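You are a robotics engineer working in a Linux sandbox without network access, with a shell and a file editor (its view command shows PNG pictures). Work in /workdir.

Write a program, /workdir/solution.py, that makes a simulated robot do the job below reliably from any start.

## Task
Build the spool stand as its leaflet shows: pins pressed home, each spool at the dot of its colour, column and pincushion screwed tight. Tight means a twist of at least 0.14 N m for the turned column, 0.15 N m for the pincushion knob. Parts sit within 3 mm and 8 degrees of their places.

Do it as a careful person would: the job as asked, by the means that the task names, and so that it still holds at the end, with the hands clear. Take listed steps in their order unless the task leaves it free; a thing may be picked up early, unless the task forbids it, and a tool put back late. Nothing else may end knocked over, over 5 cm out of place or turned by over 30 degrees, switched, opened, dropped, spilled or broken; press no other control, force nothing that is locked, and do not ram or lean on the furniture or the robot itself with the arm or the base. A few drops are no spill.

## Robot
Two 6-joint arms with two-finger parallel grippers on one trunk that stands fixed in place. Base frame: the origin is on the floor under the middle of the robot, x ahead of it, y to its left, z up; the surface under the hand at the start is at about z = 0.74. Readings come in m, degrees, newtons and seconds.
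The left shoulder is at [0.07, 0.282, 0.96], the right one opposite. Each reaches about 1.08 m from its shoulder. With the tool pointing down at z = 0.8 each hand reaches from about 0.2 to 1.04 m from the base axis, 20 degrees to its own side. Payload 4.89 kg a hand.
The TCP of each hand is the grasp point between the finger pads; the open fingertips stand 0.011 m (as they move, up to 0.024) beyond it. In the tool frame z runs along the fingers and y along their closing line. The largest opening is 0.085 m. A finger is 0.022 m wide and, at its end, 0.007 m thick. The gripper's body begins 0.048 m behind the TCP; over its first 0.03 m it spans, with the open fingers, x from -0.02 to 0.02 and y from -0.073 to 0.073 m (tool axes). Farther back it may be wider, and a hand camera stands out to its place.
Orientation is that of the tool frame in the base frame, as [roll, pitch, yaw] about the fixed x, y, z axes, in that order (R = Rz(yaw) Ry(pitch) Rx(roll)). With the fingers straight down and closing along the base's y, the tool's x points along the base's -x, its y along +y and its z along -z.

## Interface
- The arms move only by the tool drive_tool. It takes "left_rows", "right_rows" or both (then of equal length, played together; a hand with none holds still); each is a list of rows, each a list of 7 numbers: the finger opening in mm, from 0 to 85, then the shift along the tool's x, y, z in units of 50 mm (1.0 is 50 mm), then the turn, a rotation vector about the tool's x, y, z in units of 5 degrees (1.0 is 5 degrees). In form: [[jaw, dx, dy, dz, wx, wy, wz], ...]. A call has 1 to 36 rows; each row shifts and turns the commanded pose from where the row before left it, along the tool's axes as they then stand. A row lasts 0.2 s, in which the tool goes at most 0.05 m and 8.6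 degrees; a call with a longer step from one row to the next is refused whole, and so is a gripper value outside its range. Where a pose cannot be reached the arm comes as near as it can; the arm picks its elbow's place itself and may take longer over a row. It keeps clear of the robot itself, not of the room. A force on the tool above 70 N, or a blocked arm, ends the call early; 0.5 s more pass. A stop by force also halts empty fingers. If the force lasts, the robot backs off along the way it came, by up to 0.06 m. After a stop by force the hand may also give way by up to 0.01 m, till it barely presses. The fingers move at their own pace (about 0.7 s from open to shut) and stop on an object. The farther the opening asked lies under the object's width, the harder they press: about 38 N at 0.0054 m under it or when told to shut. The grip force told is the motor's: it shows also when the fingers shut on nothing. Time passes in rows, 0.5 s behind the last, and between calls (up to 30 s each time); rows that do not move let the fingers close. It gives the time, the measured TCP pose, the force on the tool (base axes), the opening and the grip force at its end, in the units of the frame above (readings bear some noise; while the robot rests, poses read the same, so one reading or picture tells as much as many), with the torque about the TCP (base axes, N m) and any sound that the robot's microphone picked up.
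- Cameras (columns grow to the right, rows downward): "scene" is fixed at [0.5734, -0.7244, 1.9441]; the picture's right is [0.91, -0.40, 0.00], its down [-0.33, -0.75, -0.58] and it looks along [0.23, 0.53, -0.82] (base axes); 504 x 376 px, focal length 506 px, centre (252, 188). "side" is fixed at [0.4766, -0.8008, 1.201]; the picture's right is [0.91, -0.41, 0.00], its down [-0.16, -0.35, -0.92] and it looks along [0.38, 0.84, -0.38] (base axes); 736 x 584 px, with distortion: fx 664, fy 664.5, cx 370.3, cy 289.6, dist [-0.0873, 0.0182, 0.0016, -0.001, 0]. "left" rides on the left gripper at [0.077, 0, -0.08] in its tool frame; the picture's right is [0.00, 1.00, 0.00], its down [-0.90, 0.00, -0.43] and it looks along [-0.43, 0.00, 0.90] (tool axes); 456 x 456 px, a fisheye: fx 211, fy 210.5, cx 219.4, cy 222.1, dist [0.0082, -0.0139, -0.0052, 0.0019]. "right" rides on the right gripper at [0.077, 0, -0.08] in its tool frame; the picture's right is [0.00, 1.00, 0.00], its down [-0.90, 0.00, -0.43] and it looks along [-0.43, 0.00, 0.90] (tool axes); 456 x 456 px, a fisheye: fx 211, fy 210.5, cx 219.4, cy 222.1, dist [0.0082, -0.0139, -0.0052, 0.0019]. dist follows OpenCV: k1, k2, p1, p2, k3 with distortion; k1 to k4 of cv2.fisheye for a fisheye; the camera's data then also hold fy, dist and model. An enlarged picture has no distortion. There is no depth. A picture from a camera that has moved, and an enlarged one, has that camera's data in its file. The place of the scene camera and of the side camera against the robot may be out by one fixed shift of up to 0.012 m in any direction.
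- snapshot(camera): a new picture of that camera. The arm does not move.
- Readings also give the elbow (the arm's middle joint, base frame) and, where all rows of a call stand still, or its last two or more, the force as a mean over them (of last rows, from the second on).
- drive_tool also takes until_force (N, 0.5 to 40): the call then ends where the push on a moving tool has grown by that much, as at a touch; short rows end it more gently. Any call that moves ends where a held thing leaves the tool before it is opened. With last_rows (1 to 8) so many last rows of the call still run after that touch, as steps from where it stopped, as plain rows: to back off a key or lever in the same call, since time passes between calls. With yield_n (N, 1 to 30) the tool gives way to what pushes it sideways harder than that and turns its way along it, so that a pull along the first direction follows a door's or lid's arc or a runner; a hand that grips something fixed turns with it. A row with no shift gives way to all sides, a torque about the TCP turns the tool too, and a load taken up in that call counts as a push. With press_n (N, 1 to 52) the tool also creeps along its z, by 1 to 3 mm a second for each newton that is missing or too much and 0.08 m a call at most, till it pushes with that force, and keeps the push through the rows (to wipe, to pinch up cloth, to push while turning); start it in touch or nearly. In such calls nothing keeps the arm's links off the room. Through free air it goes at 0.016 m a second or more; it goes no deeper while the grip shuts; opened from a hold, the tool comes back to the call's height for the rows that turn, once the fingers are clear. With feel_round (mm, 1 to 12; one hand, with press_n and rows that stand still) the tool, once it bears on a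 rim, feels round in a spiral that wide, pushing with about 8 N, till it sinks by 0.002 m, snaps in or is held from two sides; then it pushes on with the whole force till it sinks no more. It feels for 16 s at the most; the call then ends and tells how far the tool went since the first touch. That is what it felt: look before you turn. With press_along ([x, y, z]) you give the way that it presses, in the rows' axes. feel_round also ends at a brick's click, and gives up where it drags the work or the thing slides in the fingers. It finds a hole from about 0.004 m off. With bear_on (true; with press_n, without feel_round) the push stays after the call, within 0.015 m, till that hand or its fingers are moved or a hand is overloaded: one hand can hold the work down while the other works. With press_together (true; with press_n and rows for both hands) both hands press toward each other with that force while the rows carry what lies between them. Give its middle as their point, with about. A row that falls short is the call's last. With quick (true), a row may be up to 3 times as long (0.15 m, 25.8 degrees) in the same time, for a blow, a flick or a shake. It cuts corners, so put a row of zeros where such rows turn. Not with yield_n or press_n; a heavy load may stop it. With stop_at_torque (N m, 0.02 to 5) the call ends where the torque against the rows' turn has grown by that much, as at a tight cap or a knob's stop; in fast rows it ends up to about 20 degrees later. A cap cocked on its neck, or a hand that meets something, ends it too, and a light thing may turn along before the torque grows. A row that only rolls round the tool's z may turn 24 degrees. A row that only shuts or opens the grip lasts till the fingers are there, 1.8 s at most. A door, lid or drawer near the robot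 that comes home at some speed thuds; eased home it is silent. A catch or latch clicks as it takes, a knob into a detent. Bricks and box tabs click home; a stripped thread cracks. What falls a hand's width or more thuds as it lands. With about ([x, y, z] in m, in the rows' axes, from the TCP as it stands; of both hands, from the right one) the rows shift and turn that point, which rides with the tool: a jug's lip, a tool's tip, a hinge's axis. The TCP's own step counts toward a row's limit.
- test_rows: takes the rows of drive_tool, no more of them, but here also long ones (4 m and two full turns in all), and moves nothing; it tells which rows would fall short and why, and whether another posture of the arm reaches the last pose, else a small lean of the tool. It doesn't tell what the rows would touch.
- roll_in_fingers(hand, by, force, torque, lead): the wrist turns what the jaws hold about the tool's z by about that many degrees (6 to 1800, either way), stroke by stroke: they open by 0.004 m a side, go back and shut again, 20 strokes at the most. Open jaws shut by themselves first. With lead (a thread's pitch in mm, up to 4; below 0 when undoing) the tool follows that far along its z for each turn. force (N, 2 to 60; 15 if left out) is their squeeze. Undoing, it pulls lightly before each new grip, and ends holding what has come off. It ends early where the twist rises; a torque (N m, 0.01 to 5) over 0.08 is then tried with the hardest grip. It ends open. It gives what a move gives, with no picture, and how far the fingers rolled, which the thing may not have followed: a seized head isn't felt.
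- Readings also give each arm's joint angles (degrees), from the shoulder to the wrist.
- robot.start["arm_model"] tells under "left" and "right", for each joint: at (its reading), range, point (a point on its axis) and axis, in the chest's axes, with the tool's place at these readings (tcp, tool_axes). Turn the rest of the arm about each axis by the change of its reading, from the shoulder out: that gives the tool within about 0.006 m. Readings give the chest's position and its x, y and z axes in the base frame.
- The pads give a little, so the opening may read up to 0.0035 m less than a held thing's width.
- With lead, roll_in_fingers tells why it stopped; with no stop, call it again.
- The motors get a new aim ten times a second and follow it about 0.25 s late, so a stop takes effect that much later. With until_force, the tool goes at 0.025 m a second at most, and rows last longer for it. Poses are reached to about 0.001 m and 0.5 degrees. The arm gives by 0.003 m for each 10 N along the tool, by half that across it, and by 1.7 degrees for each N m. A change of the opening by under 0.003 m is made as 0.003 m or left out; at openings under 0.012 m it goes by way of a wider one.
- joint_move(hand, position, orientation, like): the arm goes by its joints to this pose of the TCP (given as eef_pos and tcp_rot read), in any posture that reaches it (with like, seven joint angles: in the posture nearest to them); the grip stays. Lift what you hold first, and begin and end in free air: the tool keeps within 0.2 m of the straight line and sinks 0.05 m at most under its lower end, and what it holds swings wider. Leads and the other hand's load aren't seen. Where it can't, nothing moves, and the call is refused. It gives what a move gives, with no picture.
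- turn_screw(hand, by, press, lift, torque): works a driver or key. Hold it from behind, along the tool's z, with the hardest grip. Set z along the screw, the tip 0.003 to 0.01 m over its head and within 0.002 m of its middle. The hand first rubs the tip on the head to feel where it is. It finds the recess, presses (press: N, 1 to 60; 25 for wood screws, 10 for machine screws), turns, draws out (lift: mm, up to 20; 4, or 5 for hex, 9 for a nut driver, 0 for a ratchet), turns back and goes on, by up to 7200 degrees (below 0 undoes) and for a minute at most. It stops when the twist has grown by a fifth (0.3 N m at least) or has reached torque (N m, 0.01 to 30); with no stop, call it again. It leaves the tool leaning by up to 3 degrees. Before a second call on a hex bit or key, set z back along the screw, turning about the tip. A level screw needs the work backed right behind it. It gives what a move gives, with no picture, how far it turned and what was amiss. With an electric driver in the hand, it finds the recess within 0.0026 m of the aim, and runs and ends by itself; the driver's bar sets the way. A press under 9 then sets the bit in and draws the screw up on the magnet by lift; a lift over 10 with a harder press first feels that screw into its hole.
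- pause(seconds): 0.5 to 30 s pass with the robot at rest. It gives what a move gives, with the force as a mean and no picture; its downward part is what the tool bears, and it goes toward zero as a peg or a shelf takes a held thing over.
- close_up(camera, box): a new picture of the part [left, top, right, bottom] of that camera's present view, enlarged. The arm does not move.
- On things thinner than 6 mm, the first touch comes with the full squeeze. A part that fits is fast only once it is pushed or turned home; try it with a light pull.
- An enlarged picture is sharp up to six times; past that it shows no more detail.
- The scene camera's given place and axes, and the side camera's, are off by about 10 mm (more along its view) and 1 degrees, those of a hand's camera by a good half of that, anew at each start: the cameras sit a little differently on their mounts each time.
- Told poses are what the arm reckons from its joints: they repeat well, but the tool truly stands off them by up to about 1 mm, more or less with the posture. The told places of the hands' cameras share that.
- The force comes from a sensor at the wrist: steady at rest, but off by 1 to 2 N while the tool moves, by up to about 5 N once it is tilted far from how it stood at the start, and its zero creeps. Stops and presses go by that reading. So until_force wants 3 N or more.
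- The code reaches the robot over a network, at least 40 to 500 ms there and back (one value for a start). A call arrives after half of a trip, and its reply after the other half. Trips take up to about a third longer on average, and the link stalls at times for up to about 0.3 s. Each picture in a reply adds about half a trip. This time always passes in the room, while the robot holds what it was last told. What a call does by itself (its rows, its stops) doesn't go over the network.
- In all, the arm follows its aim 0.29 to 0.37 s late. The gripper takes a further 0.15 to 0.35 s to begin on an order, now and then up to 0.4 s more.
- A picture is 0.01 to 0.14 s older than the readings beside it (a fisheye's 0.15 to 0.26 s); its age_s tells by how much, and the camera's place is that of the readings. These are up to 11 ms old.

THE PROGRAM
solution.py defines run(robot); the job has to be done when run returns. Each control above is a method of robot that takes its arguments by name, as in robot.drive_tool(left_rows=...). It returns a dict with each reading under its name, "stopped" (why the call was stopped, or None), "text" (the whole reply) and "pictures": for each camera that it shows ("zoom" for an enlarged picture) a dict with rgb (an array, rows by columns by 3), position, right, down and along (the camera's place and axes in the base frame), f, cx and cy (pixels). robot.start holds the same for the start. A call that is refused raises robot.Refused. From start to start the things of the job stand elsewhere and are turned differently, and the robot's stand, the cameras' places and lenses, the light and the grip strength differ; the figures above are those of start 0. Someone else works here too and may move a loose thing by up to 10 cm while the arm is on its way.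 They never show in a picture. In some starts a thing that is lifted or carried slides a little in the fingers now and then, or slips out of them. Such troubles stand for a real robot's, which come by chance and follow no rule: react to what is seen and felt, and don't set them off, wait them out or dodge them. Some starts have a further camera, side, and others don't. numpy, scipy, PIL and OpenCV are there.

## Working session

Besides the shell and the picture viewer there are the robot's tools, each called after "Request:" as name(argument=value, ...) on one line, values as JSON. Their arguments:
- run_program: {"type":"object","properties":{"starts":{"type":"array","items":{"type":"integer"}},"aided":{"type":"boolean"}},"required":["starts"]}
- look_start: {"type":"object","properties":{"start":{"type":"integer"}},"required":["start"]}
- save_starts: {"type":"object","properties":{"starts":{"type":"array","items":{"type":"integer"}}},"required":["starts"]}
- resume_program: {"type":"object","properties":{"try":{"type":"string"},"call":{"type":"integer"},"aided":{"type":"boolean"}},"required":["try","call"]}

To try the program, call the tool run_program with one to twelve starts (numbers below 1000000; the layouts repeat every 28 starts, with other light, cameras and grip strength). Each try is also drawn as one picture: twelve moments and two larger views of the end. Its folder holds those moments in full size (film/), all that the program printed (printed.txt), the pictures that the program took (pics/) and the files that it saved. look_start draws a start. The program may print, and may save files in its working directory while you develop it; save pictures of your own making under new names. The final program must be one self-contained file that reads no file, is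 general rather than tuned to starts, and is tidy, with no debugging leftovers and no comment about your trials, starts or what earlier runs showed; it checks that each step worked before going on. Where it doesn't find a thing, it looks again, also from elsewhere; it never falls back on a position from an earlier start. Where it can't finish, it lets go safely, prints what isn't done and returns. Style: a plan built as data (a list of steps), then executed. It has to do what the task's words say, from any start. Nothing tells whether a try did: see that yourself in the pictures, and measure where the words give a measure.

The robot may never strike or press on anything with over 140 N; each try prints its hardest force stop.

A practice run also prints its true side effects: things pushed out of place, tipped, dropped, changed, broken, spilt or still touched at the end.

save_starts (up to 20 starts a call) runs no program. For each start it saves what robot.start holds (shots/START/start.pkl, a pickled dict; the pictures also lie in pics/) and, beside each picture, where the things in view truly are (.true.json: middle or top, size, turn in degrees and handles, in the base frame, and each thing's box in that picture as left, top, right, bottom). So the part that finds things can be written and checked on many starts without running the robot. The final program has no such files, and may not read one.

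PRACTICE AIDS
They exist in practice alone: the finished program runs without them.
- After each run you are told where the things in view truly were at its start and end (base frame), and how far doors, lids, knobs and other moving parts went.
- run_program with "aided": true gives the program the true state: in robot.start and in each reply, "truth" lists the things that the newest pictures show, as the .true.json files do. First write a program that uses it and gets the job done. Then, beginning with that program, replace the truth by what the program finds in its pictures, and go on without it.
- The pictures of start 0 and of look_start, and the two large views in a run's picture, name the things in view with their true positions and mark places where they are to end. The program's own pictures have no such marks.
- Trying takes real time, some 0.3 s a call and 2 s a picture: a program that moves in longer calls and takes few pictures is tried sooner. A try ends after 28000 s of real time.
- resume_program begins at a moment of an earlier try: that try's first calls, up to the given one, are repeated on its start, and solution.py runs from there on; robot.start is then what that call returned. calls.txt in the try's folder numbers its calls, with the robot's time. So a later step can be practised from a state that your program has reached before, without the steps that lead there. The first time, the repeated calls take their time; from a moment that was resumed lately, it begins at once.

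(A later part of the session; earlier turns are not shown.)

```bash
cd /workdir; cat build.sh; awk 'length>120 {print FILENAME": "FNR}' src/p*.py; cat src/p5_job.py | sed -n 1,330p
```

```text
#!/bin/bash
# build.sh [final] | build.sh resume RUN CALL [last step] | build.sh drop N
cd /workdir
cat src/p1_geometry.py src/p2_vision.py src/p3_hand.py src/p4_bench.py src/p5_job.py > solution.py
[ "$1" = final ] || cat src/devlog.py >> solution.py
[ "$1" = resume ] && echo "_RESUME = ($3, '$(base64 -w0 runs/$2/s$(printf %04d $3).pkl)', ${4:-99})" >> solution.py
[ "$1" = drop ] && echo "_INJECT = $2" >> solution.py
python -m py_compile solution.py && wc -l solution.py


# ---------------------------------------------------------------- the plan

@dataclass
class Step:
    """A part is to be joined to a host at a seat.

    The two first meet lead_in above the seat, and below entry the part has found its way.
    A thread is turned up to twist (N m): the column's the harder, so that it stays put under the knob.
    """
    part: str
    joint: str
    host: str = None
    seat: np.ndarray = None
    lead_in: float = 0.0
    entry: float = 0.0
    twist: float = 0.0


PLAN = [
    Step("base", "slide"),
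    Step("column", "screw", "base", around(0, 0, 24), 13 * MM, 9.5 * MM, twist=0.3),
    *[Step(f"pin {number}", "press", "base", around(53.9, degrees, 10), 14 * MM, 9 * MM)
      for number, degrees in enumerate(DOT_DEGREES.values(), 1)],
    *[Step(f"{colour} spool", "rest", "base", around(53.9, degrees, 24), 56 * MM, 12 * MM)
      for colour, degrees in DOT_DEGREES.items()],
    Step("deck", "rest", "base", around(0, 0, 140), 35.5 * MM, 12 * MM),
    Step("knob", "screw", "deck", around(0, 0, 25.8), 10 * MM, 8.3 * MM, twist=0.25),
    Step("bobbin 1", "rest", "deck", around(43, 120, 7.8), 15 * MM, 7 * MM),
    Step("bobbin 2", "rest", "deck", around(43, 240, 7.8), 15 * MM, 7 * MM),
    Step("thimble", "rest", "deck", around(43, 0, 7.8), 16 * MM, 7 * MM)]


# ---------------------------------------------------------------- choosing grasps

# Where a standing part is held (mm): its width there, the height, and how much lower the fingers may reach.
GRIPS = {BASE: (7.9, 33, 5.5), COLUMN: (31.6, 112, 13.2), PIN: (5.9, 54, 14), DECK: (30, 19, 6.5),
         KNOB: (47.7, 12, 5.5), BOBBIN: (20.6, 6.5, 4.7), THIMBLE: (18.2, 10, 7),
         **{shape: (31.9, 44, 14) for shape in SPOOLS.values()}}
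# Where else than at its middle a lying part may be held.
FURTHER_HOLDS = {PIN: (59,), COLUMN: (45, 91, 131)}
TWO_ENDED = (PIN, BOBBIN, *SPOOLS.values())
# The most that the tool may tilt (degrees) for each kind of joint.
STEEPEST = {"slide": 30, "screw": 0, "press": 45, "rest": 30, "stand": 60}
HOVER = 70 * MM
# From how high a squat or overturned part may be let go when a fingertip meets the table first.
SHORT_FALL = 8.5 * MM


@dataclass
class Grasp:
    """A way to hold a thing.

    tool is the tool's pose in the thing's frame, and slant its angle (degrees) to the thing's axis;
    pinch is the point between the pads in the tool's frame.
    """
    tool: np.ndarray
    slant: float
    pinch: np.ndarray
    width: float
    opening: float

    def release_for(self, shape):
        return max(self.opening, opening_for(shape))

    def is_firm_on(self, shape):
        """Whether the thing lies well within the pads, and is held not far from its middle."""
        return abs(self.pinch[0]) < 8 * MM and math.dist(carry(self.tool, self.pinch), shape.middle) < 45 * MM


@dataclass
class Move:
    """A hand takes a thing that rests in a pose, and brings it to a step's seat."""
    hand: Hand
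    thing: Thing
    pose: np.ndarray
    grasp: Grasp
    step: Step


def opening_for(shape):
    return max(GRIPS[shape][0] + 14, 24) * MM


def tilt_for(slant, pose):
    """The tool's tilt in the room (degrees) when it holds a thing at a slant to the thing's axis."""
    return slant - math.copysign(tipped(pose), slant)


def spins_for(slant, pose):
    """Groups of like turns (degrees) about a thing's axis from which the tool can come at it."""
    if abs(pose[2, 2]) > 0.985:
        return [range(0, 360, 15)]
    return [[(0 if slant > 0 else 180) + roll] for roll in range(-36, 37, 12)]


def holds(shape, pose):
    """Where a thing in this pose can be held: (width, height on its axis, reach below that, opening)."""
    if tipped(pose) <= 25:
        yield *np.array(GRIPS[shape]) * MM, opening_for(shape)
        return
    body, clear = shape.solids[0], carry(pose, shape.middle)[2] - carry(pose, shape.cloud)[:, 2].min()
    for height in [shape.middle[2], *np.array(FURTHER_HOLDS.get(shape, ())) * MM]:
        width = 2 * np.interp(height + np.linspace(-1, 1, 23) * PAD_HALF_WIDTH, body.z, body.r).max()
        yield width, height, min(clear, height, 16 * MM) - 1.2 * MM, max(width + 11 * MM, 17 * MM)


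def side_grasps(shape, pose):
    """The ways to hold a thing that rests in this pose, each with the spins that the thing itself allows."""
    slants = [slant for slant in range(-180, 181, 15) if abs(tilt_for(slant, pose)) <= 60]
    for (width, height, depth, opening), slant in itertools.product(holds(shape, pose), slants):
        axes = hand_axes(0, slant * DEG)
        for spins in spins_for(slant, pose):
            x, y, z = (pose @ turn(z=spins[0] * DEG) @ axes)[2, :3]
            across, below = -7.5 * MM * x, depth - (opening / 2 + 7 * MM) * abs(y)
            pinch = np.array([across, 0, fingertip(width) - (PAD_HALF_WIDTH * abs(x) + across * x - below) / z])
            tool = shift(z=height) @ axes @ shift(*-pinch)
            if below > min(3 * MM, 0.9 * depth):
                yield Grasp(tool, slant, pinch, width, opening), [spin for spin in spins if clearance(
                    turn(z=spin * DEG) @ tool, gripper_boxes(opening), shape.cloud, -1.0) > 2.5 * MM]


def end_grasps(shape, pose):
    """The ways to hold a lying thing by its two ends, which need no room at its sides."""
    if abs(pose[2, 2]) < 0.2 and shape.height + 11 * MM < WIDEST:
        for quarter, across in itertools.product((-90, 90), (0, -7.5, 7.5, -9.5, 9.5)):
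            pinch = np.array([across * MM, 0, fingertip(shape.height) - min(shape.radius, 12 * MM) + 1.0 * MM])
            tool = shift(z=shape.height / 2) @ hand_axes(0, 90 * DEG) @ turn(z=quarter * DEG) @ shift(*-pinch)
            yield Grasp(tool, 90, pinch, shape.height, shape.height + 11 * MM), range(-45, 46, 15)


def readings_for_grasp(thing):
    """A thing's pose, with its x axis downward if it lies, and then also end for end if its ends are alike."""
    pose, shape = thing.pose, thing.shape
    if abs(pose[2, 2]) > 0.985:
        return [pose]
    pose = pose @ turn(z=heading(-pose[2]))
    return [pose] + [pose @ shift(z=shape.height) @ turn(x=math.pi)] * (shape in TWO_ENDED)


def awkwardness(hand, tool, boxes, cloud, floor, rise, margin):
    """How ill a pose and the way straight up from it suit a hand; infinite without the margin of room."""
    lowest = carry(tool, box_corners(boxes))[:, 2].reshape(-1, 8).min(axis=1) - floor
    postures = [joints_for(hand.side, raised(tool, height)) for height in (0, rise / 5, rise / 2, rise)]
    if lowest.min() < 1 * MM or lowest[8:].min() < 8 * MM or any(joints is None for joints in postures):
        return math.inf
    room = 14 * MM
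    for joints in postures:
        pose, links = arm_at(hand.side, joints)
        room = min(room, clearance(pose, boxes, cloud, 0.0, links))
        if room < margin:
            return math.inf
    stretch = max(0.0, 35 * DEG - (postures[-1][2] - postures[-1][1])) / (15 * DEG)
    tilt = math.acos(min(1.0, -tool[2, 2])) + 2 * abs(tool[2, 1]) * (floor < TABLE + 2 * MM)
    return (14 * MM - room) / (2.5 * MM) + abs(postures[0][5]) / (120 * DEG) + stretch + tilt / (20 * DEG)


def plan_move(bench, thing, steps, daring=False):
    """The best way to take a thing and bring it to the first of the steps that can be reached, or None.

    A daring move may pass close by other things, and make do with a grasp that is less firm.
    """
    shape, cloud = thing.shape, bench.cloud(*bench.with_riders(thing))
    margin = 0.7 * MM if daring else 4 * MM

    def costs(hand, pose, grasp, opening, spins, rise, fall=0.0):
        floor = carry(pose, shape.cloud)[:, 2].min()
        above, boxes = cloud[cloud[:, 2] > floor + 1 * MM], gripper_boxes(opening)
        tools = {spin: raised(pose, fall) @ turn(z=spin * DEG) @ grasp.tool for spin in spins}
        found = {spin: awkwardness(hand, tool, boxes, above, floor, rise, margin) for spin, tool in tools.items()}
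        return {spin: cost for spin, cost in found.items() if cost < math.inf}

    if isinstance(thing.host, Hand):
        takes = [(thing.host, thing.pose, replace(thing.host.grasp, tool=inverse(thing.seat)), {0: 0.0})]
    else:
        takes = [(hand, pose, grasp, costs(hand, pose, grasp, grasp.opening, spins, HOVER))
                 for pose in readings_for_grasp(thing) for hand in bench.hands
                 for grasp, spins in [*side_grasps(shape, pose), *end_grasps(shape, pose)]
                 if daring or grasp.is_firm_on(shape)]
    for step in steps:
        target, moves = bench.seat_of(step), []
        keyed = shape.keyed and step.joint != "stand"
        fall = SHORT_FALL * (step.host is None and (shape is BOBBIN or tipped(thing.pose) > 135))
        for hand, pose, grasp, taking in takes:
            if taking and abs(tilt_for(grasp.slant, target)) <= STEEPEST[step.joint]:
                spins = taking if keyed else itertools.chain(*spins_for(grasp.slant, target))
                setting = costs(hand, target, grasp, grasp.release_for(shape), spins, step.lead_in + HOVER, fall)
                for last, cost in setting.items():
                    first = last if keyed else min(taking, key=taking.get)
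                    moves.append((taking[first] + cost + hand.parked, Move(
                        hand, thing, pose, replace(grasp, tool=turn(z=first * DEG) @ grasp.tool),
                        replace(step, seat=step.seat @ turn(z=(last - first) * DEG)))))
        if moves:
            return min(moves, key=lambda entry: entry[0])[1]
    return None


def from_segment(points, start, end):
    """How far points lie from a straight way, as seen from above."""
    offsets, way = points[:, :2] - start[:2], (end - start)[:2]
    return np.linalg.norm(offsets - np.clip(offsets @ way / (way @ way + 1e-9), 0, 1)[:, None] * way, axis=1)


def beyond_reach(point):
    """How far a point lies outside the part of the table where both hands work at ease."""
    return max(0.0, *(np.linalg.norm((point - shoulder(side))[:2]) - 0.8 for side in (1, -1)))


def resting_places(bench, thing, lane=None):
    """Steps that set a thing down near the robot: in the rack, standing, or else lying with its top end forward."""
    taken = cKDTree(bench.cloud(thing)[:, :2])
    steps = [Step(thing.name, "stand", "rack", slot, 20 * MM, 10 * MM) for slot in bench.free_slots(thing)]
    for rest in thing.shape.rests[:1 + (tipped(thing.pose) > 25)]:
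        options = []
        for spot in grid(np.arange(0.61, 0.86, 0.03), np.arange(-0.39, 0.4, 0.03), [TABLE]):
            forward = heading(shoulder(math.copysign(1, spot[1])) - spot)
            pose = shift(*spot) @ turn(z=forward) @ rest[0]
            points = carry(pose, thing.shape.cloud[::7])
            room = min(taken.query(points[:, :2])[0].min(), 70 * MM)
            if lane:
                room = min(room, from_segment(points, *lane).min() - BASE.radius)
            way = np.linalg.norm((spot - thing.middle)[:2])
            if room > 22 * MM and way > 30 * MM and points[:, 0].min() > 0.55:
                options.append((0.04 * way + 0.4 * beyond_reach(spot) - room, pose))
        chosen = []
        for _, pose in sorted(options, key=lambda option: option[0]):
            if len(chosen) < 10 and all(distance(pose, other) > 50 * MM for other in chosen):
                chosen.append(pose)
        steps += [Step(thing.name, "stand", None, pose) for pose in chosen]
    return steps


def room_for(bench, thing):
    """A move that sets aside the nearest of the parts that crowd a thing, or None."""
    tree = cKDTree(carry(thing.pose, thing.shape.cloud))
    gaps = {other: tree.query(carry(other.pose, other.shape.cloud))[0].min() for other in bench.others(thing)
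            if other.host is None and other.shape in GRIPS and other.shape is not BASE}
    moves = (plan_move(bench, other, resting_places(bench, other, (thing.middle, thing.middle)))
             for other in sorted(gaps, key=gaps.get) if gaps[other] < 70 * MM)
    return next(filter(None, moves), None)


def base_place(bench):
    """Where the base is to stand for both hands to work on it, and the things that are in its way there."""
    base = bench.things["base"]
    start = base.pose[:3, 3]
    clouds = {other: carry(other.pose, other.shape.cloud) for other in bench.others(*bench.with_riders(base))}
    options = [(25 * beyond_reach(start) - 0.6, start, [])]
    for spot in grid(np.arange(0.64, 0.82, 0.01), np.arange(-0.15, 0.16, 0.01), [TABLE]):
        blockers = [other for other, points in clouds.items() if from_segment(points, start, spot).min()
                    < min(BASE.radius + 14 * MM, from_segment(points, start, start).min() - 1 * MM)]
        if all(other.shape in GRIPS and other.host is None for other in blockers):
            cost = 25 * beyond_reach(spot) + 0.6 * len(blockers) + np.linalg.norm(spot - start)
            options.append((cost, spot, blockers))
    return min(options, key=lambda option: option[0])[1:]


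# ---------------------------------------------------------------- doing it

ATTEMPTS = 7
# A fit that fails in its sums counts as a failed attempt, too.
SETBACKS = (Trouble, ValueError, IndexError, cv2.error)
FAST_JOINTS = ("press", "screw")
# Where the pads slip short of a step's twist, a thread is tight once it has taken this one (N m) again and again.
TIGHT = 0.17
# How far a fit may move a part that is in the fingers or on its seat, along and about each axis.
IN_FINGERS = np.array([0.4 * MM, 0.5 * MM, 0.15 * MM, 0.3 * DEG, 0.3 * DEG, 1.5 * DEG])
ON_SEAT = np.array([0.7 * MM, 0.7 * MM, 1 * MM, 0.7 * DEG, 0.7 * DEG, 3 * DEG])


def level(pose, height):
    return shift(*pose[:2, 3], height) @ turn(z=heading(pose[:, 0]))


class Builder:
    """Carries out the steps of the plan."""

    def __init__(self, robot):
        self.bench, self.calibrated = Bench(robot), set()

    def prepare(self):
        """Leaves the hands empty and clear, the cameras calibrated and the things found."""
        bench = self.bench
        for hand in bench.hands:
            if not hand.load and hand.opening == 0:
                hand.set_opening(hand.gap + 20 * MM)
                hand.go(raised(hand.aim, HOVER), step=15 * MM)
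        waiting = [hand for hand in bench.hands if hand not in self.calibrated]
        if waiting:
            bench.survey(LANDMARKS, anew=True)
            self.found("base")
        for hand in waiting:
            bench.calibrate(hand)
            self.calibrated.add(hand)
        bench.survey(anew=bool(waiting))
        self.empty_hands()

    def empty_hands(self):
        for hand in self.bench.hands:
            if hand.load:
                self.relocate(hand.load, resting_places(self.bench, hand.load))

    def found(self, name):
        thing = self.bench.things[name]
        if thing.pose is None:
            raise Trouble(f"the {name} is nowhere to be seen")
        return thing

    def perform(self, step):
        """Does one step. A part that got lost and was seen nowhere else is felt for on its seat."""
        bench, thing = self.bench, self.bench.things[step.part]
        if step.joint == "slide":
            return self.slide(self.found(step.part))
        host = self.found(step.host)
        if (thing.pose is None and thing.upset
                or self.found(step.part).loose and distance(thing.pose, bench.seat_of(step)) < 5 * MM):
            thing.put(bench.seat_of(step), host)
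        for _ in range(6):
            move = self.relocate(thing, [step] + (resting_places(bench, thing) if thing.loose else []))
            if move.step.joint == step.joint:
                if step.joint == "screw" and host.shape is DECK:
                    self.check_heading(move.hand, host)
                return self.check(move.hand, step)
        raise Trouble(f"no grasp brings the {thing.name} to its place")

    def slide(self, base):
        """Draws the base over the table, by its stud, to where both hands reach it."""
        bench = self.bench
        spot, blockers = base_place(bench)
```

```bash
cd /workdir; sed -n 330,600p src/p5_job.py
```

```text
        spot, blockers = base_place(bench)
        lane = base.pose[:3, 3], spot
        if np.array_equal(*lane):
            return
        for thing in blockers:
            if self.relocate(thing, resting_places(bench, thing, lane)).thing is not thing:
                raise Trouble(f"the {thing.name} is still in the way")
        move = plan_move(bench, base, [Step("base", "slide", None, frame(base.pose[:3, :3], spot))])
        if move is None:
            raise Trouble("no grasp draws the base nearer")
        hand = move.hand
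        self.take(move)
        try:
            hand.go(shift(*(spot - base.pose[:3, 3])[:2]) @ hand.aim, step=8 * MM)
        finally:
            if hand.load:
                self.release(hand, level(base.pose, TABLE), None)
        self.sight(hand, base)
        if np.linalg.norm(base.pose[:3, 3] - spot) > 10 * MM:
            raise Trouble("the base did not come along")

    def relocate(self, thing, steps):
        """Brings a thing to the first of the steps that can be reached, or else makes room for it; returns the move."""
        move = (plan_move(self.bench, thing, steps) or thing.loose and room_for(self.bench, thing)
                or plan_move(self.bench, thing, steps, daring=True))
        if not move:
            raise Trouble(f"the {thing.name} cannot be taken and set down")
        hand, step = move.hand, move.step
        begun = step.joint in FAST_JOINTS and not thing.loose
        if not hand.load:
            self.take(move)
        if not begun:
            self.enter(move)
        try:
            if step.joint == "screw":
                self.screw(move)
            elif begun:
                self.press(hand)
        finally:
            if hand.load:
                height = max(0.0, self.left_to_go(move)) if step.joint == "screw" else 0.0
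                self.release(hand, raised(self.bench.seat_of(step), height), self.bench.things.get(step.host))
        return move

    def sight(self, hand, thing):
        """Measures a loose thing that lies under a hand."""
        view, before = hand.look(thing.middle, 1.15 * thing.shape.extent + 15 * MM), thing.pose
        score, pose = settle(view, view.covered([]), thing, before, 14 * MM, self.bench.others(thing))
        if score < FAINT:
            thing.lose()
            raise Trouble(f"the {thing.name} is not where it was")
        thing.put(pose)
        if distance(pose, before) > 15 * MM or np.linalg.norm(rotation_between(before, pose)) > 20 * DEG:
            raise Trouble(f"the {thing.name} lies otherwise than it seemed to")

    def sight_load(self, hand):
        """Measures how a thing sits in the fingers: as it did before, or slid down and swung between the pads."""
        thing, closing = hand.load, hand.pose[:3, 1]
        across = unit(np.cross(closing, UP))
        pivot = frame(np.column_stack([across, closing, np.cross(across, closing)]), carry(hand.pose, hand.grasp.pinch))
        view = hand.look(thing.middle, 1.1 * thing.shape.extent + 10 * MM)
        ticks = 14 * np.sinh(np.arange(-43, 44) / 28)
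        angles, offsets = ticks * DEG, grid(ticks[abs(ticks) < 4.2], np.arange(-2, 3) * 0.6, ticks[ticks < 14]) * MM
        odds = np.maximum(log_chances(angles, offsets, 0.8 * DEG, np.array([1, 1, 0.5]) * MM),
                          log_chances(angles, offsets, 12 * DEG, np.array([1.5, 1, 14]) * MM) - 4.5)
        swings = [pivot @ turn(y=angle) @ inverse(pivot) for angle in angles]
        motion = likeliest(view, bodies_of(thing.shape.solids, thing.pose), bulk_of(self.bench.others(thing)),
                           swings, offsets @ pivot[:3, :3].T, odds)
        thing.put(motion @ thing.pose, hand)
        self.bench.fit(view, thing, IN_FINGERS, 1 * MM, pivot=pivot)

    def sight_host(self, hand, host):
        """Measures what carries a part or is to take it, which may have been pushed a little."""
        if not self.bench.follow(hand.look(host.middle, 1.15 * host.shape.extent + 10 * MM), host):
            raise Trouble(f"the {host.name} is not where it was")

    def take(self, move):
        hand, thing, grasp = move.hand, move.thing, move.grasp
        thing.put(move.pose, thing.host)
        hand.opening = grasp.opening
        self.bench.fly(hand, raised(thing.pose @ grasp.tool, HOVER))
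        if thing.host:
            self.sight_host(hand, thing.host)
        else:
            self.sight(hand, thing)
        goal = thing.pose @ grasp.tool
        if distance(raised(goal, HOVER), hand.aim) > 1.5 * MM:
            hand.go(raised(goal, HOVER - 10 * MM))
        hand.tare()
        if hand.line(goal, step=5 * MM, until_force=5) and distance(hand.pose, goal) > 2.5 * MM:
            hand.go(raised(hand.aim, 30 * MM))
            raise Trouble(f"the fingers touched something beside the {thing.name}")
        hand.set_opening(0.0)
        if not max(grasp.width - 4.5 * MM, 0.6 * grasp.width) < hand.gap < grasp.width + 3.5 * MM:
            hand.set_opening(grasp.opening)
            thing.lose()
            raise Trouble(f"the fingers missed the {thing.name}")
        hand.load, hand.grasp = thing, grasp
        thing.put(thing.pose, hand)
        thing.seat = shift(y=-carry(thing.seat @ grasp.tool, grasp.pinch)[1]) @ thing.seat

    def tool_for(self, move, height):
        """The tool's pose that holds the thing this high above its seat."""
        return raised(self.bench.seat_of(move.step) @ inverse(move.thing.seat), height)

    def left_to_go(self, move):
        return move.thing.pose[2, 3] - self.bench.seat_of(move.step)[2, 3]

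    def enter(self, move):
        """Carries the thing over its seat and puts it in; where it stays on a rim, all is measured anew."""
        hand, thing, step = move.hand, move.thing, move.step
        hand.go(raised(hand.aim, 30 * MM), step=15 * MM)
        self.bench.fly(hand, self.tool_for(move, step.lead_in + 35 * MM))
        for next_hover in (55 * MM, 25 * MM, 45 * MM, 35 * MM):
            self.sight_load(hand)
            if step.host:
                self.sight_host(hand, self.bench.things[step.host])
            entered = self.lower(move)
            if entered and (step.joint != "press" or self.press(hand)):
                return
            hand.ease()
            early = self.left_to_go(move) - step.lead_in
            if entered and self.caught(hand):
                return
            if entered or 0.7 * MM < early < 10 * MM:
                doubtful = UP if entered else (hand.pose @ hand.mount)[:3, 3] - thing.pose[:3, 3]
                thing.put(shift(*-early * doubtful / doubtful[2]) @ thing.pose, hand)
            hand.go(raised(hand.aim, step.lead_in + next_hover - self.left_to_go(move)), step=8 * MM)
        raise Trouble(f"the {thing.name} does not go in")

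    def lower(self, move):
        """Lowers the thing as far as it goes under a light push; returns whether it has found its way."""
        hand, step = move.hand, move.step
        hand.go(self.tool_for(move, step.lead_in + 30 * MM), step=15 * MM)
        hand.tare()
        hand.line(self.tool_for(move, -6 * MM), step=3 * MM, until_force=4)
        if self.left_to_go(move) > step.lead_in + 10 * MM:
            return False
        if step.host is None or self.left_to_go(move) < 2 * MM:
            return True
        for radius in (0, 1, 2, 3):
            if radius:
                hand.stir(radius * MM)
            hand.press(7, rest=min(6 + math.ceil(self.left_to_go(move) / (3 * MM)), 30))
            if self.left_to_go(move) < step.entry:
                return True
        return False

    @staticmethod
    def caught(hand):
        """Tries with a light pull whether the thing is fast in its host after all."""
        down = hand.aim
        hand.go(raised(down, 5 * MM), rest=5, free=False)
        if hand.force[2] > -1.3:
            return False
        hand.go(down, free=False)
        return True

    @staticmethod
    def press(hand):
        """Pushes the thing down; returns whether it was heard to go home."""
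        for force in (16, 21):
            hand.press(force)
            if "snap" in hand.heard or "click" in hand.heard:
                return True
        return False

    def screw(self, move):
        """Turns the thing clockwise, stroke by stroke and bearing down, and at last in small steps till it is tight."""
        hand = move.hand
        snug, turned, twists = False, 0.0, [0.0, 0.0]
        hand.press(10)
        while max(twists) < move.step.twist and sum(twist >= TIGHT for twist in twists) < 14:
            if turned > 12 * 2 * math.pi:
                raise Trouble(f"the {move.thing.name} does not get tight")
            if hand.roll < -115 * DEG:
                self.regrip(move)
            angles = np.arange(1, 3) * DEG if snug else np.arange(8 * DEG, hand.roll + 160 * DEG, 8 * DEG)
            poses = swung(hand.aim, self.bench.seat_of(move.step), [0, 0, *-angles])
            turned += max(angles[-1], 20 * DEG)
            if snug:
                hand.press(8, poses, rest=4)
                twists.append(hand.torque[2])
                snug = max(twists[-2:]) > 0.06 or max(twists) >= TIGHT
            else:
                snug = bool(hand.press(10, poses, rest=0, stop_at_torque=0.08))
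                twists = [0.0, 0.07]

    def regrip(self, move):
        """Lets go of a thing on its thread, rolls the wrist back and takes hold again at the right height."""
        hand, thing, tool = move.hand, move.thing, move.grasp.tool
        hand.ease()
        height = max(0.0, self.left_to_go(move))
        hand.set_opening(move.grasp.opening)
        self.sight_host(hand, self.bench.things[move.step.host])
        pose = shift(*self.bench.seat_of(move.step)[:3, 3] + height * UP)
        pose = pose @ turn(z=heading(hand.pose[:, 0]) - heading(tool[:, 0]))
        back = 160 * DEG - hand.roll
        hand.drive([pose @ turn(z=angle) @ tool for angle in np.linspace(0, back, math.ceil(back / (22 * DEG)) + 1)])
        hand.tare()
        hand.set_opening(0.0)
        thing.put(pose @ turn(z=back), hand)

    def release(self, hand, pose, host):
        thing = hand.load
        hand.ease()
        thing.put(pose, host)
        hand.load = None
        hand.set_opening(hand.grasp.release_for(thing.shape))
        hand.go(raised(hand.aim, HOVER), step=15 * MM)

    def check(self, hand, step):
        """Looks, if need be twice, whether the part sits on its seat."""
        bench = self.bench
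        thing, host = bench.things[step.part], bench.things[step.host]
        for rise in (0, 30 * MM):
            if rise:
                hand.go(raised(hand.aim, rise))
            self.sight_host(hand, host)
            seat = bench.seat_of(step)
            thing.put(seat, host)
            seen = bench.fit(hand.look(thing.middle, 1.1 * thing.shape.extent + 10 * MM), thing, ON_SEAT, 4 * MM)
            turned = abs(wrapped(heading(thing.pose[:, 0]) - heading(seat[:, 0]))) * thing.shape.keyed
            if seen and distance(thing.pose, seat) < 3 * MM and turned < 3 * DEG:
                thing.put(level(thing.pose, seat[2, 3]) if thing.shape.keyed else seat, host)
                thing.fast = step.joint in FAST_JOINTS
                return
        if not seen:
            thing.lose()
        raise Trouble(f"the {thing.name} is not on its seat")

    def check_heading(self, hand, deck):
        """Looks whether the deck's thimble post still stands over the red dot."""
        view = hand.look(deck.middle, BASE.radius + 10 * MM)
        self.bench.follow(view, deck.host)
        self.bench.follow(view, deck, swing=180)
        if abs(heading(deck.seat[:, 0])) > 8 * DEG:
            raise Trouble("the deck has turned on the column")

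    def attempt(self, step, fresh):
        for _ in range(ATTEMPTS):
            try:
                if not fresh:
                    self.prepare()
                self.perform(step)
                return True
            except SETBACKS as trouble:
                print(f"{step.part}: {trouble}")
                fresh = False
        return False

    def withdraw(self):
        for action in [self.empty_hands] + [lambda hand=hand: self.bench.park(hand) for hand in self.bench.hands]:
            try:
                action()
            except SETBACKS as trouble:
                print(trouble)


def run(robot):
    builder = Builder(robot)
    for number, step in enumerate(PLAN):
        if not builder.attempt(step, fresh=number > 0):
            print("Not done:", ", ".join(rest.part for rest in PLAN[number:]))
            break
    else:
        print("The spool stand is built.")
    builder.withdraw()
```

```bash
cd /workdir; cat src/p3_hand.py src/p4_bench.py
```

```text
# ---------------------------------------------------------------- room to move

def box_corners(boxes):
    picks = np.array(list(itertools.product((0, 1), repeat=3)))
    return boxes[:, picks, np.arange(3)].reshape(-1, 3)


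def clearance(tool, boxes, cloud, floor=TABLE, links=()):
    """The least distance of boxes in the tool frame, and of the arm's links, from a cloud and a floor."""
    least = carry(tool, box_corners(boxes))[:, 2].min() - floor
    local = carry(inverse(tool), cloud)
    local = local[((local > boxes.min((0, 1)) - 30 * MM) & (local < boxes.max((0, 1)) + 30 * MM)).all(axis=1)]
    if len(local):
        outside = np.maximum(np.maximum(boxes[:, :1] - local, local - boxes[:, 1:]), 0)
        least = min(least, math.sqrt((outside ** 2).sum(axis=-1).min()))
    for start, end, radius in links:
        lowest = min(start[2], end[2]) - radius - 10 * MM
        least = min(least, lowest - TABLE)
        near = cloud[cloud[:, 2] > lowest - 30 * MM] - start
        if len(near):
            link = end - start
            nearest = np.clip(near @ link / (link @ link), 0, 1)[:, None] * link
            least = min(least, np.linalg.norm(near - nearest, axis=1).min() - radius - 10 * MM)
    return least


def sweep(side, first, last, step):
    """The postures on the way from one to another, at most a step and 8 degrees apart."""
    count = 1
    while True:
        postures = np.linspace(first, last, count + 1)
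        tools = [arm_at(side, joints)[0] for joints in postures]
        longest = max(max(distance(a, b) / step, np.linalg.norm(rotation_between(a, b)) / (8 * DEG))
                      for a, b in zip(tools, tools[1:]))
        if longest <= 1 and np.abs(last - first).max() <= count * 12 * DEG:
            return list(postures[1:])
        count = max(count + 1, math.ceil(count * longest))


def headroom(side, joints, lowest, boxes, cloud, floor):
    """The least rise of a posture, from the lowest up, at which the arm stands clear of everything."""
    rises, rooms = lowest + np.arange(22) * 15 * MM, []
    for rise in rises:
        tool, links = arm_at(side, lifted(joints, rise))
        rooms.append(clearance(tool, boxes, cloud, floor, links))
        if rooms[-1] > 18 * MM:
            return rise
    if max(rooms) < 4 * MM:
        raise Trouble("no free way for the arm")
    return rises[np.argmax(np.array(rooms) > max(rooms) - 3 * MM)]


def route(side, start, goal, boxes, cloud, floor, loaded):
    """Poses that lead up from the start, across above everything and down to the goal; a load goes slow and low."""
    first, last = posture(side, start), joints_for(side, goal, spare=0)
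    if last is None:
        raise Trouble("a pose is out of reach")
    stations = [first] + sweep(side, first, last, 25 * MM if loaded else 40 * MM)
    levels = np.array([arm_at(side, joints)[0][2, 3] for joints in stations])
    floor, lowest = (TABLE, levels.min() - levels) if loaded else (floor, 0 * levels)
    lowest[[0, -1]] = 0
    needs = levels + [headroom(side, joints, low, boxes, cloud, floor) for joints, low in zip(stations, lowest)]
    apart = np.abs(np.subtract.outer(*[np.arange(len(needs))] * 2))
    heights = (needs - 40 * MM * np.maximum(apart - 1, 0)).max(axis=1)
    rises = np.minimum(np.maximum.accumulate(heights), np.maximum.accumulate(heights[::-1])[::-1]) - levels

    def climb(joints, rise):
        return [lifted(joints, height) for height in np.linspace(0, rise, math.ceil(rise / (40 * MM)) + 1)]

    postures = (climb(first, rises[0]) + [lifted(joints, rise) for joints, rise in zip(stations, rises)]
                + climb(last, rises[-1])[::-1])
    return [arm_at(side, joints)[0] for a, b in zip(postures, postures[1:]) for joints in sweep(side, a, b, 48 * MM)]


# ---------------------------------------------------------------- the hands

GIVE = 0.42 * MM


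class Hand:
    """One arm with its gripper and camera.

    pose is the tool's measured pose and aim the commanded one, from which the rows count.
    """

    def __init__(self, robot, name, side):
        self.robot, self.name, self.side = robot, name, side
        self.height_error, self.lens_error, self.table_colour = 0.0, np.eye(4), None
        self.force_zero, self.torque_zero = np.zeros(3), np.zeros(3)
        self.read(robot.start)
        self.aim, self.arrivals, self.opening = self.pose, 0, WIDEST
        self.fisheye = robot.start["pictures"][name]
        self.mount = inverse(self.pose) @ camera_pose(self.fisheye)
        self.load, self.grasp, self.parked = None, None, False

    def read(self, reply):
        axes = Rotation.from_euler("xyz", reply[f"{self.name}_tcp_rot"], degrees=True).as_matrix()
        self.pose = raised(frame(axes, reply[f"{self.name}_eef_pos"]), self.height_error)
        self.force = reply.get(f"{self.name}_mean force", reply[f"{self.name}_ft_force"]) - self.force_zero
        self.torque = reply[f"{self.name}_ft_torque"] - self.torque_zero
        self.gap = reply[f"{self.name}_finger_gap"]
        self.roll = self.side * reply[f"{self.name}_joint angles"][6] * DEG
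        self.heard = str(reply.get("heard") or "")

    def drive(self, poses, rest=2, free=True, **options):
        """Plays one row for each pose and rests; returns why the robot stopped, or None."""
        poses = [self.aim] + list(poses)
        poses += poses[-1:] * rest
        rows = [[round(float(value), 6) for value in (self.opening / MM, *((inverse(a) @ b)[:3, 3] / (50 * MM)),
                                                      *(rotation_between(a, b) / (5 * DEG)))]
                for a, b in zip(poses, poses[1:])]
        for first in range(0, len(rows), 36):
            try:
                reply = self.robot.drive_tool(**{f"{self.name}_rows": rows[first:first + 36]}, **options)
            except self.robot.Refused as refusal:
                raise Trouble(f"the robot refused a move: {refusal}") from refusal
            self.read(reply)
            self.aim = self.pose if reply["stopped"] else poses[min(first + 36, len(rows))]
            self.mind_load(reply["stopped"] or "")
            if reply["stopped"]:
                self.arrivals = 0
                return reply["stopped"]
        if free:
            self.arrivals = 1 if distance(self.aim, self.pose) > 2 * MM else min(self.arrivals + 1, 5)
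            self.aim = blend(self.aim, self.pose, 1 / self.arrivals)
        return None

    def mind_load(self, stopped):
        if self.load and self.opening == 0 and ("left the tool" in stopped or self.gap < 0.5 * self.grasp.width):
            lost, self.load = self.load, None
            lost.lose()
            raise Trouble(f"the {lost.name} slipped out of the fingers")

    def line(self, goal, step=30 * MM, **options):
        angle = np.linalg.norm(rotation_between(self.aim, goal))
        count = max(1, math.ceil(max(distance(self.aim, goal) / step, angle / (8 * DEG))))
        return self.drive([blend(self.aim, goal, (k + 1) / count) for k in range(count)], **options)

    def go(self, goal, **options):
        """A straight move that nothing may stop."""
        stopped = self.line(goal, **options)
        if stopped:
            raise Trouble(f"the {self.name} hand was stopped: {stopped}")

    def travel(self, goal, cloud, floor):
        boxes = gripper_boxes(max(self.gap, self.opening))
        if self.load:
            points = carry(self.load.seat, self.load.shape.cloud)
            boxes = np.concatenate([boxes, [[points.min(axis=0), points.max(axis=0)]]])
        stopped = self.drive(route(self.side, self.aim, goal, boxes, cloud, floor, bool(self.load)))
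        if stopped or distance(self.pose, goal) > 8 * MM:
            raise Trouble(f"the {self.name} hand did not arrive: {stopped}")

    def set_opening(self, opening):
        self.opening = min(opening, WIDEST)
        self.drive([], rest=1, free=False)

    def tare(self):
        """Takes what the wrist feels in free air as its zero."""
        self.drive([], rest=3, free=False)
        self.force_zero, self.torque_zero = self.force_zero + self.force, self.torque_zero + self.torque
        self.force, self.torque = np.zeros(3), np.zeros(3)

    def press(self, force, poses=(), rest=8, **options):
        """Pushes straight down with this force while the rows play; returns why it stopped, or None."""
        stopped = self.drive(poses, rest, free=False, press_n=float(max(1.0, force + self.force_zero[2])),
                             press_along=[float(value) for value in -self.aim[2, :3]], **options)
        self.aim, self.arrivals = self.pose, 0
        return stopped

    def stir(self, radius):
        """Circles under a light push, so that what the hand holds can find its hole."""
        middle = self.aim
        self.press(4, [shift(*radius * spoke) @ middle for spoke in circle(12)] + [middle], rest=1)

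    def ease(self):
        """Takes the push off what the hand presses on."""
        for _ in range(3):
            if self.force[2] < 2.0:
                break
            self.drive([raised(self.aim, min(self.force[2], 25) * GIVE)], free=False)
            self.aim, self.arrivals = self.pose, 0

    def picture(self, low, high):
        """An enlarged picture of the rays between two corners, given as slopes in the camera's axes."""
        (left, top), (right, bottom), (u, v) = low, high, (np.array(low) + high) / 2
        window = np.array([[left, v], [u, top], [right, v], [u, bottom]])
        pixels = (unit(window) * np.arctan(np.linalg.norm(window, axis=1, keepdims=True)) * self.fisheye["f"]
                  + [self.fisheye["cx"], self.fisheye["cy"]])
        box = np.clip(pixels[np.arange(4), [0, 1, 0, 1]], 0, len(self.fisheye["rgb"]))
        try:
            return self.robot.close_up(camera=self.name, box=[round(value) for value in box])["pictures"]["zoom"]
        except self.robot.Refused as refusal:
            raise Trouble(f"the robot refused a picture: {refusal}") from refusal

    def look(self, middle, radius):
        """A view of a ball round a point."""
        local = carry(inverse(self.pose @ self.mount @ self.lens_error), middle)
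        half = radius * np.linalg.norm(local) / local[2] ** 2
        return View(self.picture(local[:2] / local[2] - half, local[:2] / local[2] + half), self)

    def panorama(self):
        """A wide view of all that lies before the fingers."""
        centres = [np.array(centre) for centre in itertools.product((-0.54, 0.0, 0.54), (-0.52, 0.0))]
        return View(stitched([self.picture(centre - 0.33, centre + 0.33) for centre in centres]), self)

    def camera_at(self, eye, axes):
        """The tool's pose with these axes that puts the camera at the eye."""
        return frame(axes[:3, :3], np.array(eye) - axes[:3, :3] @ self.mount[:3, 3])


# ---------------------------------------------------------------- knowing where things are

THINGS = {
    "leaflet": LEAFLET, "base": BASE, "rack": RACK, "column": COLUMN, "deck": DECK,
    **{f"pin {number}": PIN for number in range(1, 6)},
    **{f"{colour} spool": shape for colour, shape in SPOOLS.items()},
    "knob": KNOB, "bobbin 1": BOBBIN, "bobbin 2": BOBBIN, "thimble": THIMBLE}
LANDMARKS = ("leaflet", "base", "rack", "column")
# The flat tops on which a part that has slipped may come to lie.
LEDGES = {BASE: 24 * MM, DECK: 7.8 * MM, RACK: 26 * MM}

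# Where the left camera stands for a survey, and the tool's tilt; the right one stands opposite.
VIEWPOINTS = [((0.38, 0.26, 1.22), -25 * DEG), ((0.64, 0.26, 1.16), 0.0), ((0.78, 0.20, 1.16), -6 * DEG),
              ((0.44, 0.26, 1.16), 0.0)]
PARKING = np.array([0.36, 0.44, 1.30])


def grid(xs, ys, zs):
    return np.array(list(itertools.product(xs, ys, zs)))


class Bench:
    """The hands and the things, and the looking that keeps their places true."""

    def __init__(self, robot):
        self.hands = [Hand(robot, "left", 1), Hand(robot, "right", -1)]
        self.things = {name: Thing(name, shape) for name, shape in THINGS.items()}
        for pin, slot in zip((thing for thing in self.things.values() if thing.shape is PIN), RACK_SLOTS):
            pin.host, pin.seat = self.things["rack"], slot
        self.things["column"].upset = True
        self.detours = itertools.cycle(25 * MM * circle(7)[[3, 0, 4, 1, 5, 2, 6]])
        self.sides = [-0.44, 0.44]

    def others(self, *things):
        return [other for other in self.things.values() if other.pose is not None and other not in things]

    def with_riders(self, thing):
        return [thing] + [other for other in self.things.values() if other.rides_on(thing)]

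    def seat_of(self, step):
        return step.seat if step.host is None else self.things[step.host].pose @ step.seat

    def cloud(self, *things):
        """Points on everything but these things and the hands' loads, and on the walls that may stand beside them."""
        known = self.others(*things, *(hand.load for hand in self.hands))
        sides = min(self.sides) - 0.22, max(self.sides) + 0.22
        walls = grid(np.arange(0.2, 1.3, 0.05), sides, np.arange(TABLE, 1.5, 0.05))
        return np.concatenate([walls] + [carry(other.pose, other.shape.cloud) for other in known])

    def floor(self):
        """The height above which an empty hand travels, clear of any part that is not where it is thought to be."""
        return TABLE + (COLUMN.height + 10 * MM if self.things["column"].pose is None else 65 * MM)

    def park(self, hand):
        if not hand.parked:
            hand.travel(shift(*PARKING * [1, hand.side, 1]) @ hand_axes(math.pi, 0), self.cloud(), self.floor())
            hand.parked = True

    def fly(self, hand, goal):
        """Brings a hand to a pose above the things, with the other hand out of its way."""
        self.park(next(other for other in self.hands if other is not hand))
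        hand.parked = False
        hand.travel(goal, self.cloud(), self.floor())

    def fit(self, view, thing, spread, reach, guess=np.eye(4), pivot=None):
        """Corrects a thing's pose by a view, beginning with a guessed motion; returns whether it then fits."""
        pose, pivot = guess @ thing.pose, shift(*thing.middle) if pivot is None else pivot
        motion, share = refine(view, bodies_of(thing.shape.solids, pose), bulk_of(self.others(thing)), pivot, spread,
                               max(4.0, reach / view.pixel_size(thing.middle)))
        if share > FITS:
            thing.put(motion @ pose, thing.host)
        return share > FITS

    def follow(self, view, thing, swing=10.5):
        """Finds a thing that may be pushed a little and turned by so many degrees; returns whether it is there."""
        ticks, angles = np.arange(-14, 15) * 0.75 * MM, np.arange(-swing, swing + 1, 1.5) * DEG
        offsets, pivot = grid(ticks, ticks, [0.0]), shift(*thing.middle)
        guess = likeliest(view, bodies_of(thing.shape.solids, thing.pose), bulk_of(self.others(thing)),
                          swung(np.eye(4), pivot, angles), offsets,
                          log_chances(np.minimum(np.abs(angles), 10 * DEG), offsets, 5 * DEG, 5 * MM))
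        found = self.fit(view, thing, thing.shape.freedom(thing.pose) * [0.3, 0.3, 0.5, 0, 0, 0.3], 1.5 * MM, guess)
        if thing.host:
            thing.centre_host()
        return found

    def findings(self, views, thing, fallen):
        """Where a thing seems to be, as (score, pose): in the rack, on the table or on something that it fell on."""
        others, rack = self.others(*self.with_riders(thing)), self.things["rack"]
        for view, slot in itertools.product(views, self.free_slots(thing)):
            yield settle(view, view.covered([other for other in others if other is not rack]), thing, rack.pose @ slot,
                         4 * MM, others)
        cell = 0.1 if thing.shape.extent < 0.05 else 0.15
        spots = grid(np.arange(0.45, 1.26, cell), np.arange(-0.65, 0.66, cell), [TABLE])
        yield from search(views, thing, others, spots, 0.55 * cell)
        for ledge in [other for other in others if fallen and other.shape in LEDGES]:
            top = carry(ledge.pose, UP * LEDGES[ledge.shape])
            hiding = [other for other in others if other is not ledge and (
                other.pose[2, 3] + other.shape.height > top[2] or not ledge.rides_on(other))]
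            for score, pose in search(views, thing, hiding, [top], ledge.shape.radius):
                under = np.append(carry(pose, thing.shape.middle)[:2], top[2] - 2 * MM)
                if ledge.shape.solids[0].holds(carry(inverse(ledge.pose), under)):
                    yield score, pose

    def recognise(self, views, thing, anew):
        """A loose thing in wide views, as (score, pose): near its last place, or else wherever it is."""
        others = self.others(*self.with_riders(thing))
        if thing.pose is not None and not anew:
            if any(part.fast for part in self.with_riders(thing)) and any(self.follow(view, thing) for view in views):
                return 1.0, thing.pose
            score, pose = best_of(settle(view, view.covered(others), thing, thing.pose, 15 * MM, others)
                                  for view in views)
            if score > LIKELY:
                return 1.0, pose
        if anew or thing.shape in (LEAFLET, BASE, RACK):
            return best_of(self.findings(views, thing, fallen=False))
        return self.track_down(views, thing)

    def track_down(self, views, thing):
        """Looks from close by at the likeliest places of a part that has gone."""
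        spots, tried = [] if thing.pose is None else [(SURE, thing.middle)], []
        thing.lose()
        spots += [(score, carry(pose, thing.shape.middle)) for score, pose in self.findings(views, thing, fallen=True)]
        for score, spot in sorted(spots, key=lambda entry: 0.4 * math.dist(entry[1][:2], thing.lost_at[:2]) - entry[0]):
            if score > BLIND and len(tried) < 3 and all(math.dist(spot, other) > 25 * MM for other in tried):
                tried.append(spot)
                score, pose = best_of(self.findings(self.close_views(spot, thing.shape.extent), thing, fallen=True))
                if score > LIKELY:
                    return 1.0, pose
        return 0.0, None

    def vantages(self, hand, target):
        """The poses, clear of everything, from which a hand's camera faces a point, each with its wrist's roll."""
        cloud = self.cloud()
        for lean, side, azimuth in itertools.product((0, 20, 40), (-25, 0, 25), range(0, 360, 20)):
            axes = turn(x=side * DEG, y=-lean * DEG) @ hand_axes(azimuth * DEG, 0)
            sight = (axes @ hand.mount)[:3, 2]
            tool = hand.camera_at(target - 0.27 * sight, axes)
            joints = joints_for(hand.side, tool, spare=15 * MM)
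            if joints is not None and sight[2] < -0.7 and clearance(
                    tool, gripper_boxes(WIDEST), cloud, TABLE + 50 * MM, arm_at(hand.side, joints)[1]) > 40 * MM:
                yield joints[5], tool

    def close_views(self, spot, extent):
        """A view of a spot from where the least of it is hidden, or none if no hand gets there."""
        points, bodies, options = spot + extent * np.vstack([circle(8), circle(8) / 2]), bulk_of(self.others()), []
        for hand in [hand for hand in self.hands if not hand.load]:
            for roll, tool in self.vantages(hand, spot):
                camera = tool @ hand.mount
                options.append((unhidden(camera[:3, 3], points, bodies).mean() - abs(camera[2, 2] + 0.88)
                                - 0.05 * abs(roll), hand, tool))
        if not options:
            return []
        _, hand, tool = best_of(options)
        self.fly(hand, tool)
        return [hand.look(spot, extent + 30 * MM)]

    def free_slots(self, thing):
        """The places in the rack that are open to a thing."""
        rack = self.things["rack"]
        if thing.shape is not PIN or rack.pose is None:
            return []
        pins = [other for other in self.others(thing) if other.shape is PIN]
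        return [slot for slot in RACK_SLOTS if all(distance(rack.pose @ slot, pin.pose) > 20 * MM for pin in pins)]

    def survey(self, names=THINGS, anew=False):
        """Finds the things on the table, from further viewpoints while any is in doubt, and never twice alike."""
        scores = {self.things[name]: 0.0 for name in names if self.things[name].host is None}
        detour = next(self.detours)
        for eye, tilt in VIEWPOINTS:
            views = []
            for hand in self.hands:
                self.fly(hand, hand.camera_at((eye + detour) * [1, hand.side, 1], hand_axes(math.pi, tilt)))
                if not hand.load and hand.opening < WIDEST:
                    hand.set_opening(WIDEST)
                views.append(hand.panorama())
                if hand.table_colour is None:
                    top = grid(np.arange(0.58, 1, 0.015), np.arange(-0.4, 0.4, 0.025), [TABLE])
                    hand.table_colour = views[-1].median(top)
            for thing in [thing for thing, score in scores.items() if score < SURE]:
                score, pose = self.recognise(views, thing, anew)
                if score > max(LIKELY, scores[thing]):
                    scores[thing] = score
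                    swapped = thing.shape is RACK and thing.pose is not None and pose[:, 0] @ thing.pose[:, 0] < 0
                    thing.put(pose @ turn(z=math.pi * swapped))
                    self.sides.append(pose[1, 3])
            if min(scores.values()) >= SURE:
                break

    def calibration_poses(self, hand, count=6):
        """Poses from which a hand's camera faces the base in ways as different as the arm allows."""
        options = list(self.vantages(hand, self.things["base"].middle))
        if len(options) < count:
            raise Trouble(f"the {hand.name} camera cannot get round the base")
        chosen = [min(options, key=lambda option: option[0])]
        while len(chosen) < count:
            chosen.append(max(options, key=lambda option: min(
                np.linalg.norm(rotation_between(option[1], tool)) for _, tool in chosen)))
        return [tool for _, tool in sorted(chosen, key=lambda option: option[0])]

    def calibrate(self, hand):
        """Finds how a hand's camera sits on its mount, from views of the base's dots."""
        base, sightings = self.things["base"], []
        dots = np.array([solid.place[:3, 3] + UP * solid.z[-1] for solid in BASE.solids[2:]])
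        for tool in self.calibration_poses(hand):
            self.fly(hand, tool)
            view = hand.look(base.middle, 0.125)
            seen = base_in(view, base)
            if seen is not None:
                sightings.append((view, seen))
        if len(sightings) < 4:
            raise Trouble(f"the {hand.name} camera did not see the base well")
        spread = np.array([6 * MM, 6 * MM, 12 * MM] + [0.6 * DEG] * 3 + [1 * MM, 30 * MM, 30 * MM, 20 * DEG])

        def unpack(values):
            error = values * spread
            return (shift(*error[:3]) @ turn(*error[3:6]), error[6],
                    shift(*base.pose[:2, 3] + error[7:9], TABLE) @ turn(z=heading(sightings[0][1][:, 0]) + error[9]))

        def misses(values):
            lens, height, pose = unpack(values)
            return np.concatenate([values] + [
                (view.project(carry(pose, dots), raised(view.told, height) @ lens)
                 - view.project(carry(seen, dots))).ravel() for view, seen in sightings])

        lens, height, pose = unpack(least_squares(misses, np.zeros(len(spread)), loss="soft_l1", f_scale=1.5).x)
        hand.pose, hand.aim = (raised(tool, height - hand.height_error) for tool in (hand.pose, hand.aim))
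        hand.lens_error, hand.height_error = lens, height
        base.put(pose)
```

```bash
cd /workdir; cp -r src src_v8; ./build.sh && time OMP_NUM_THREADS=1 timeout 560 python t_mock.py 609:2 2>&1 | tail -15
```

```text
1998 solution.py
   out of reach left [0.6 0.1 0.9] [-11.6  62.4  99.  -59.4 -11.2   6.6]
   out of reach left [0.6 0.1 0.9] [-11.6  61.5  95.3 -59.4 -11.2   6.6]
   out of reach left [0.6 0.1 0.9] [-11.6  61.5  95.3 -59.4 -11.2   6.6]
The spool stand is built.
609 sim 1008 real 197
real	3m18.183s
user	3m13.120s
sys	0m1.135s
```

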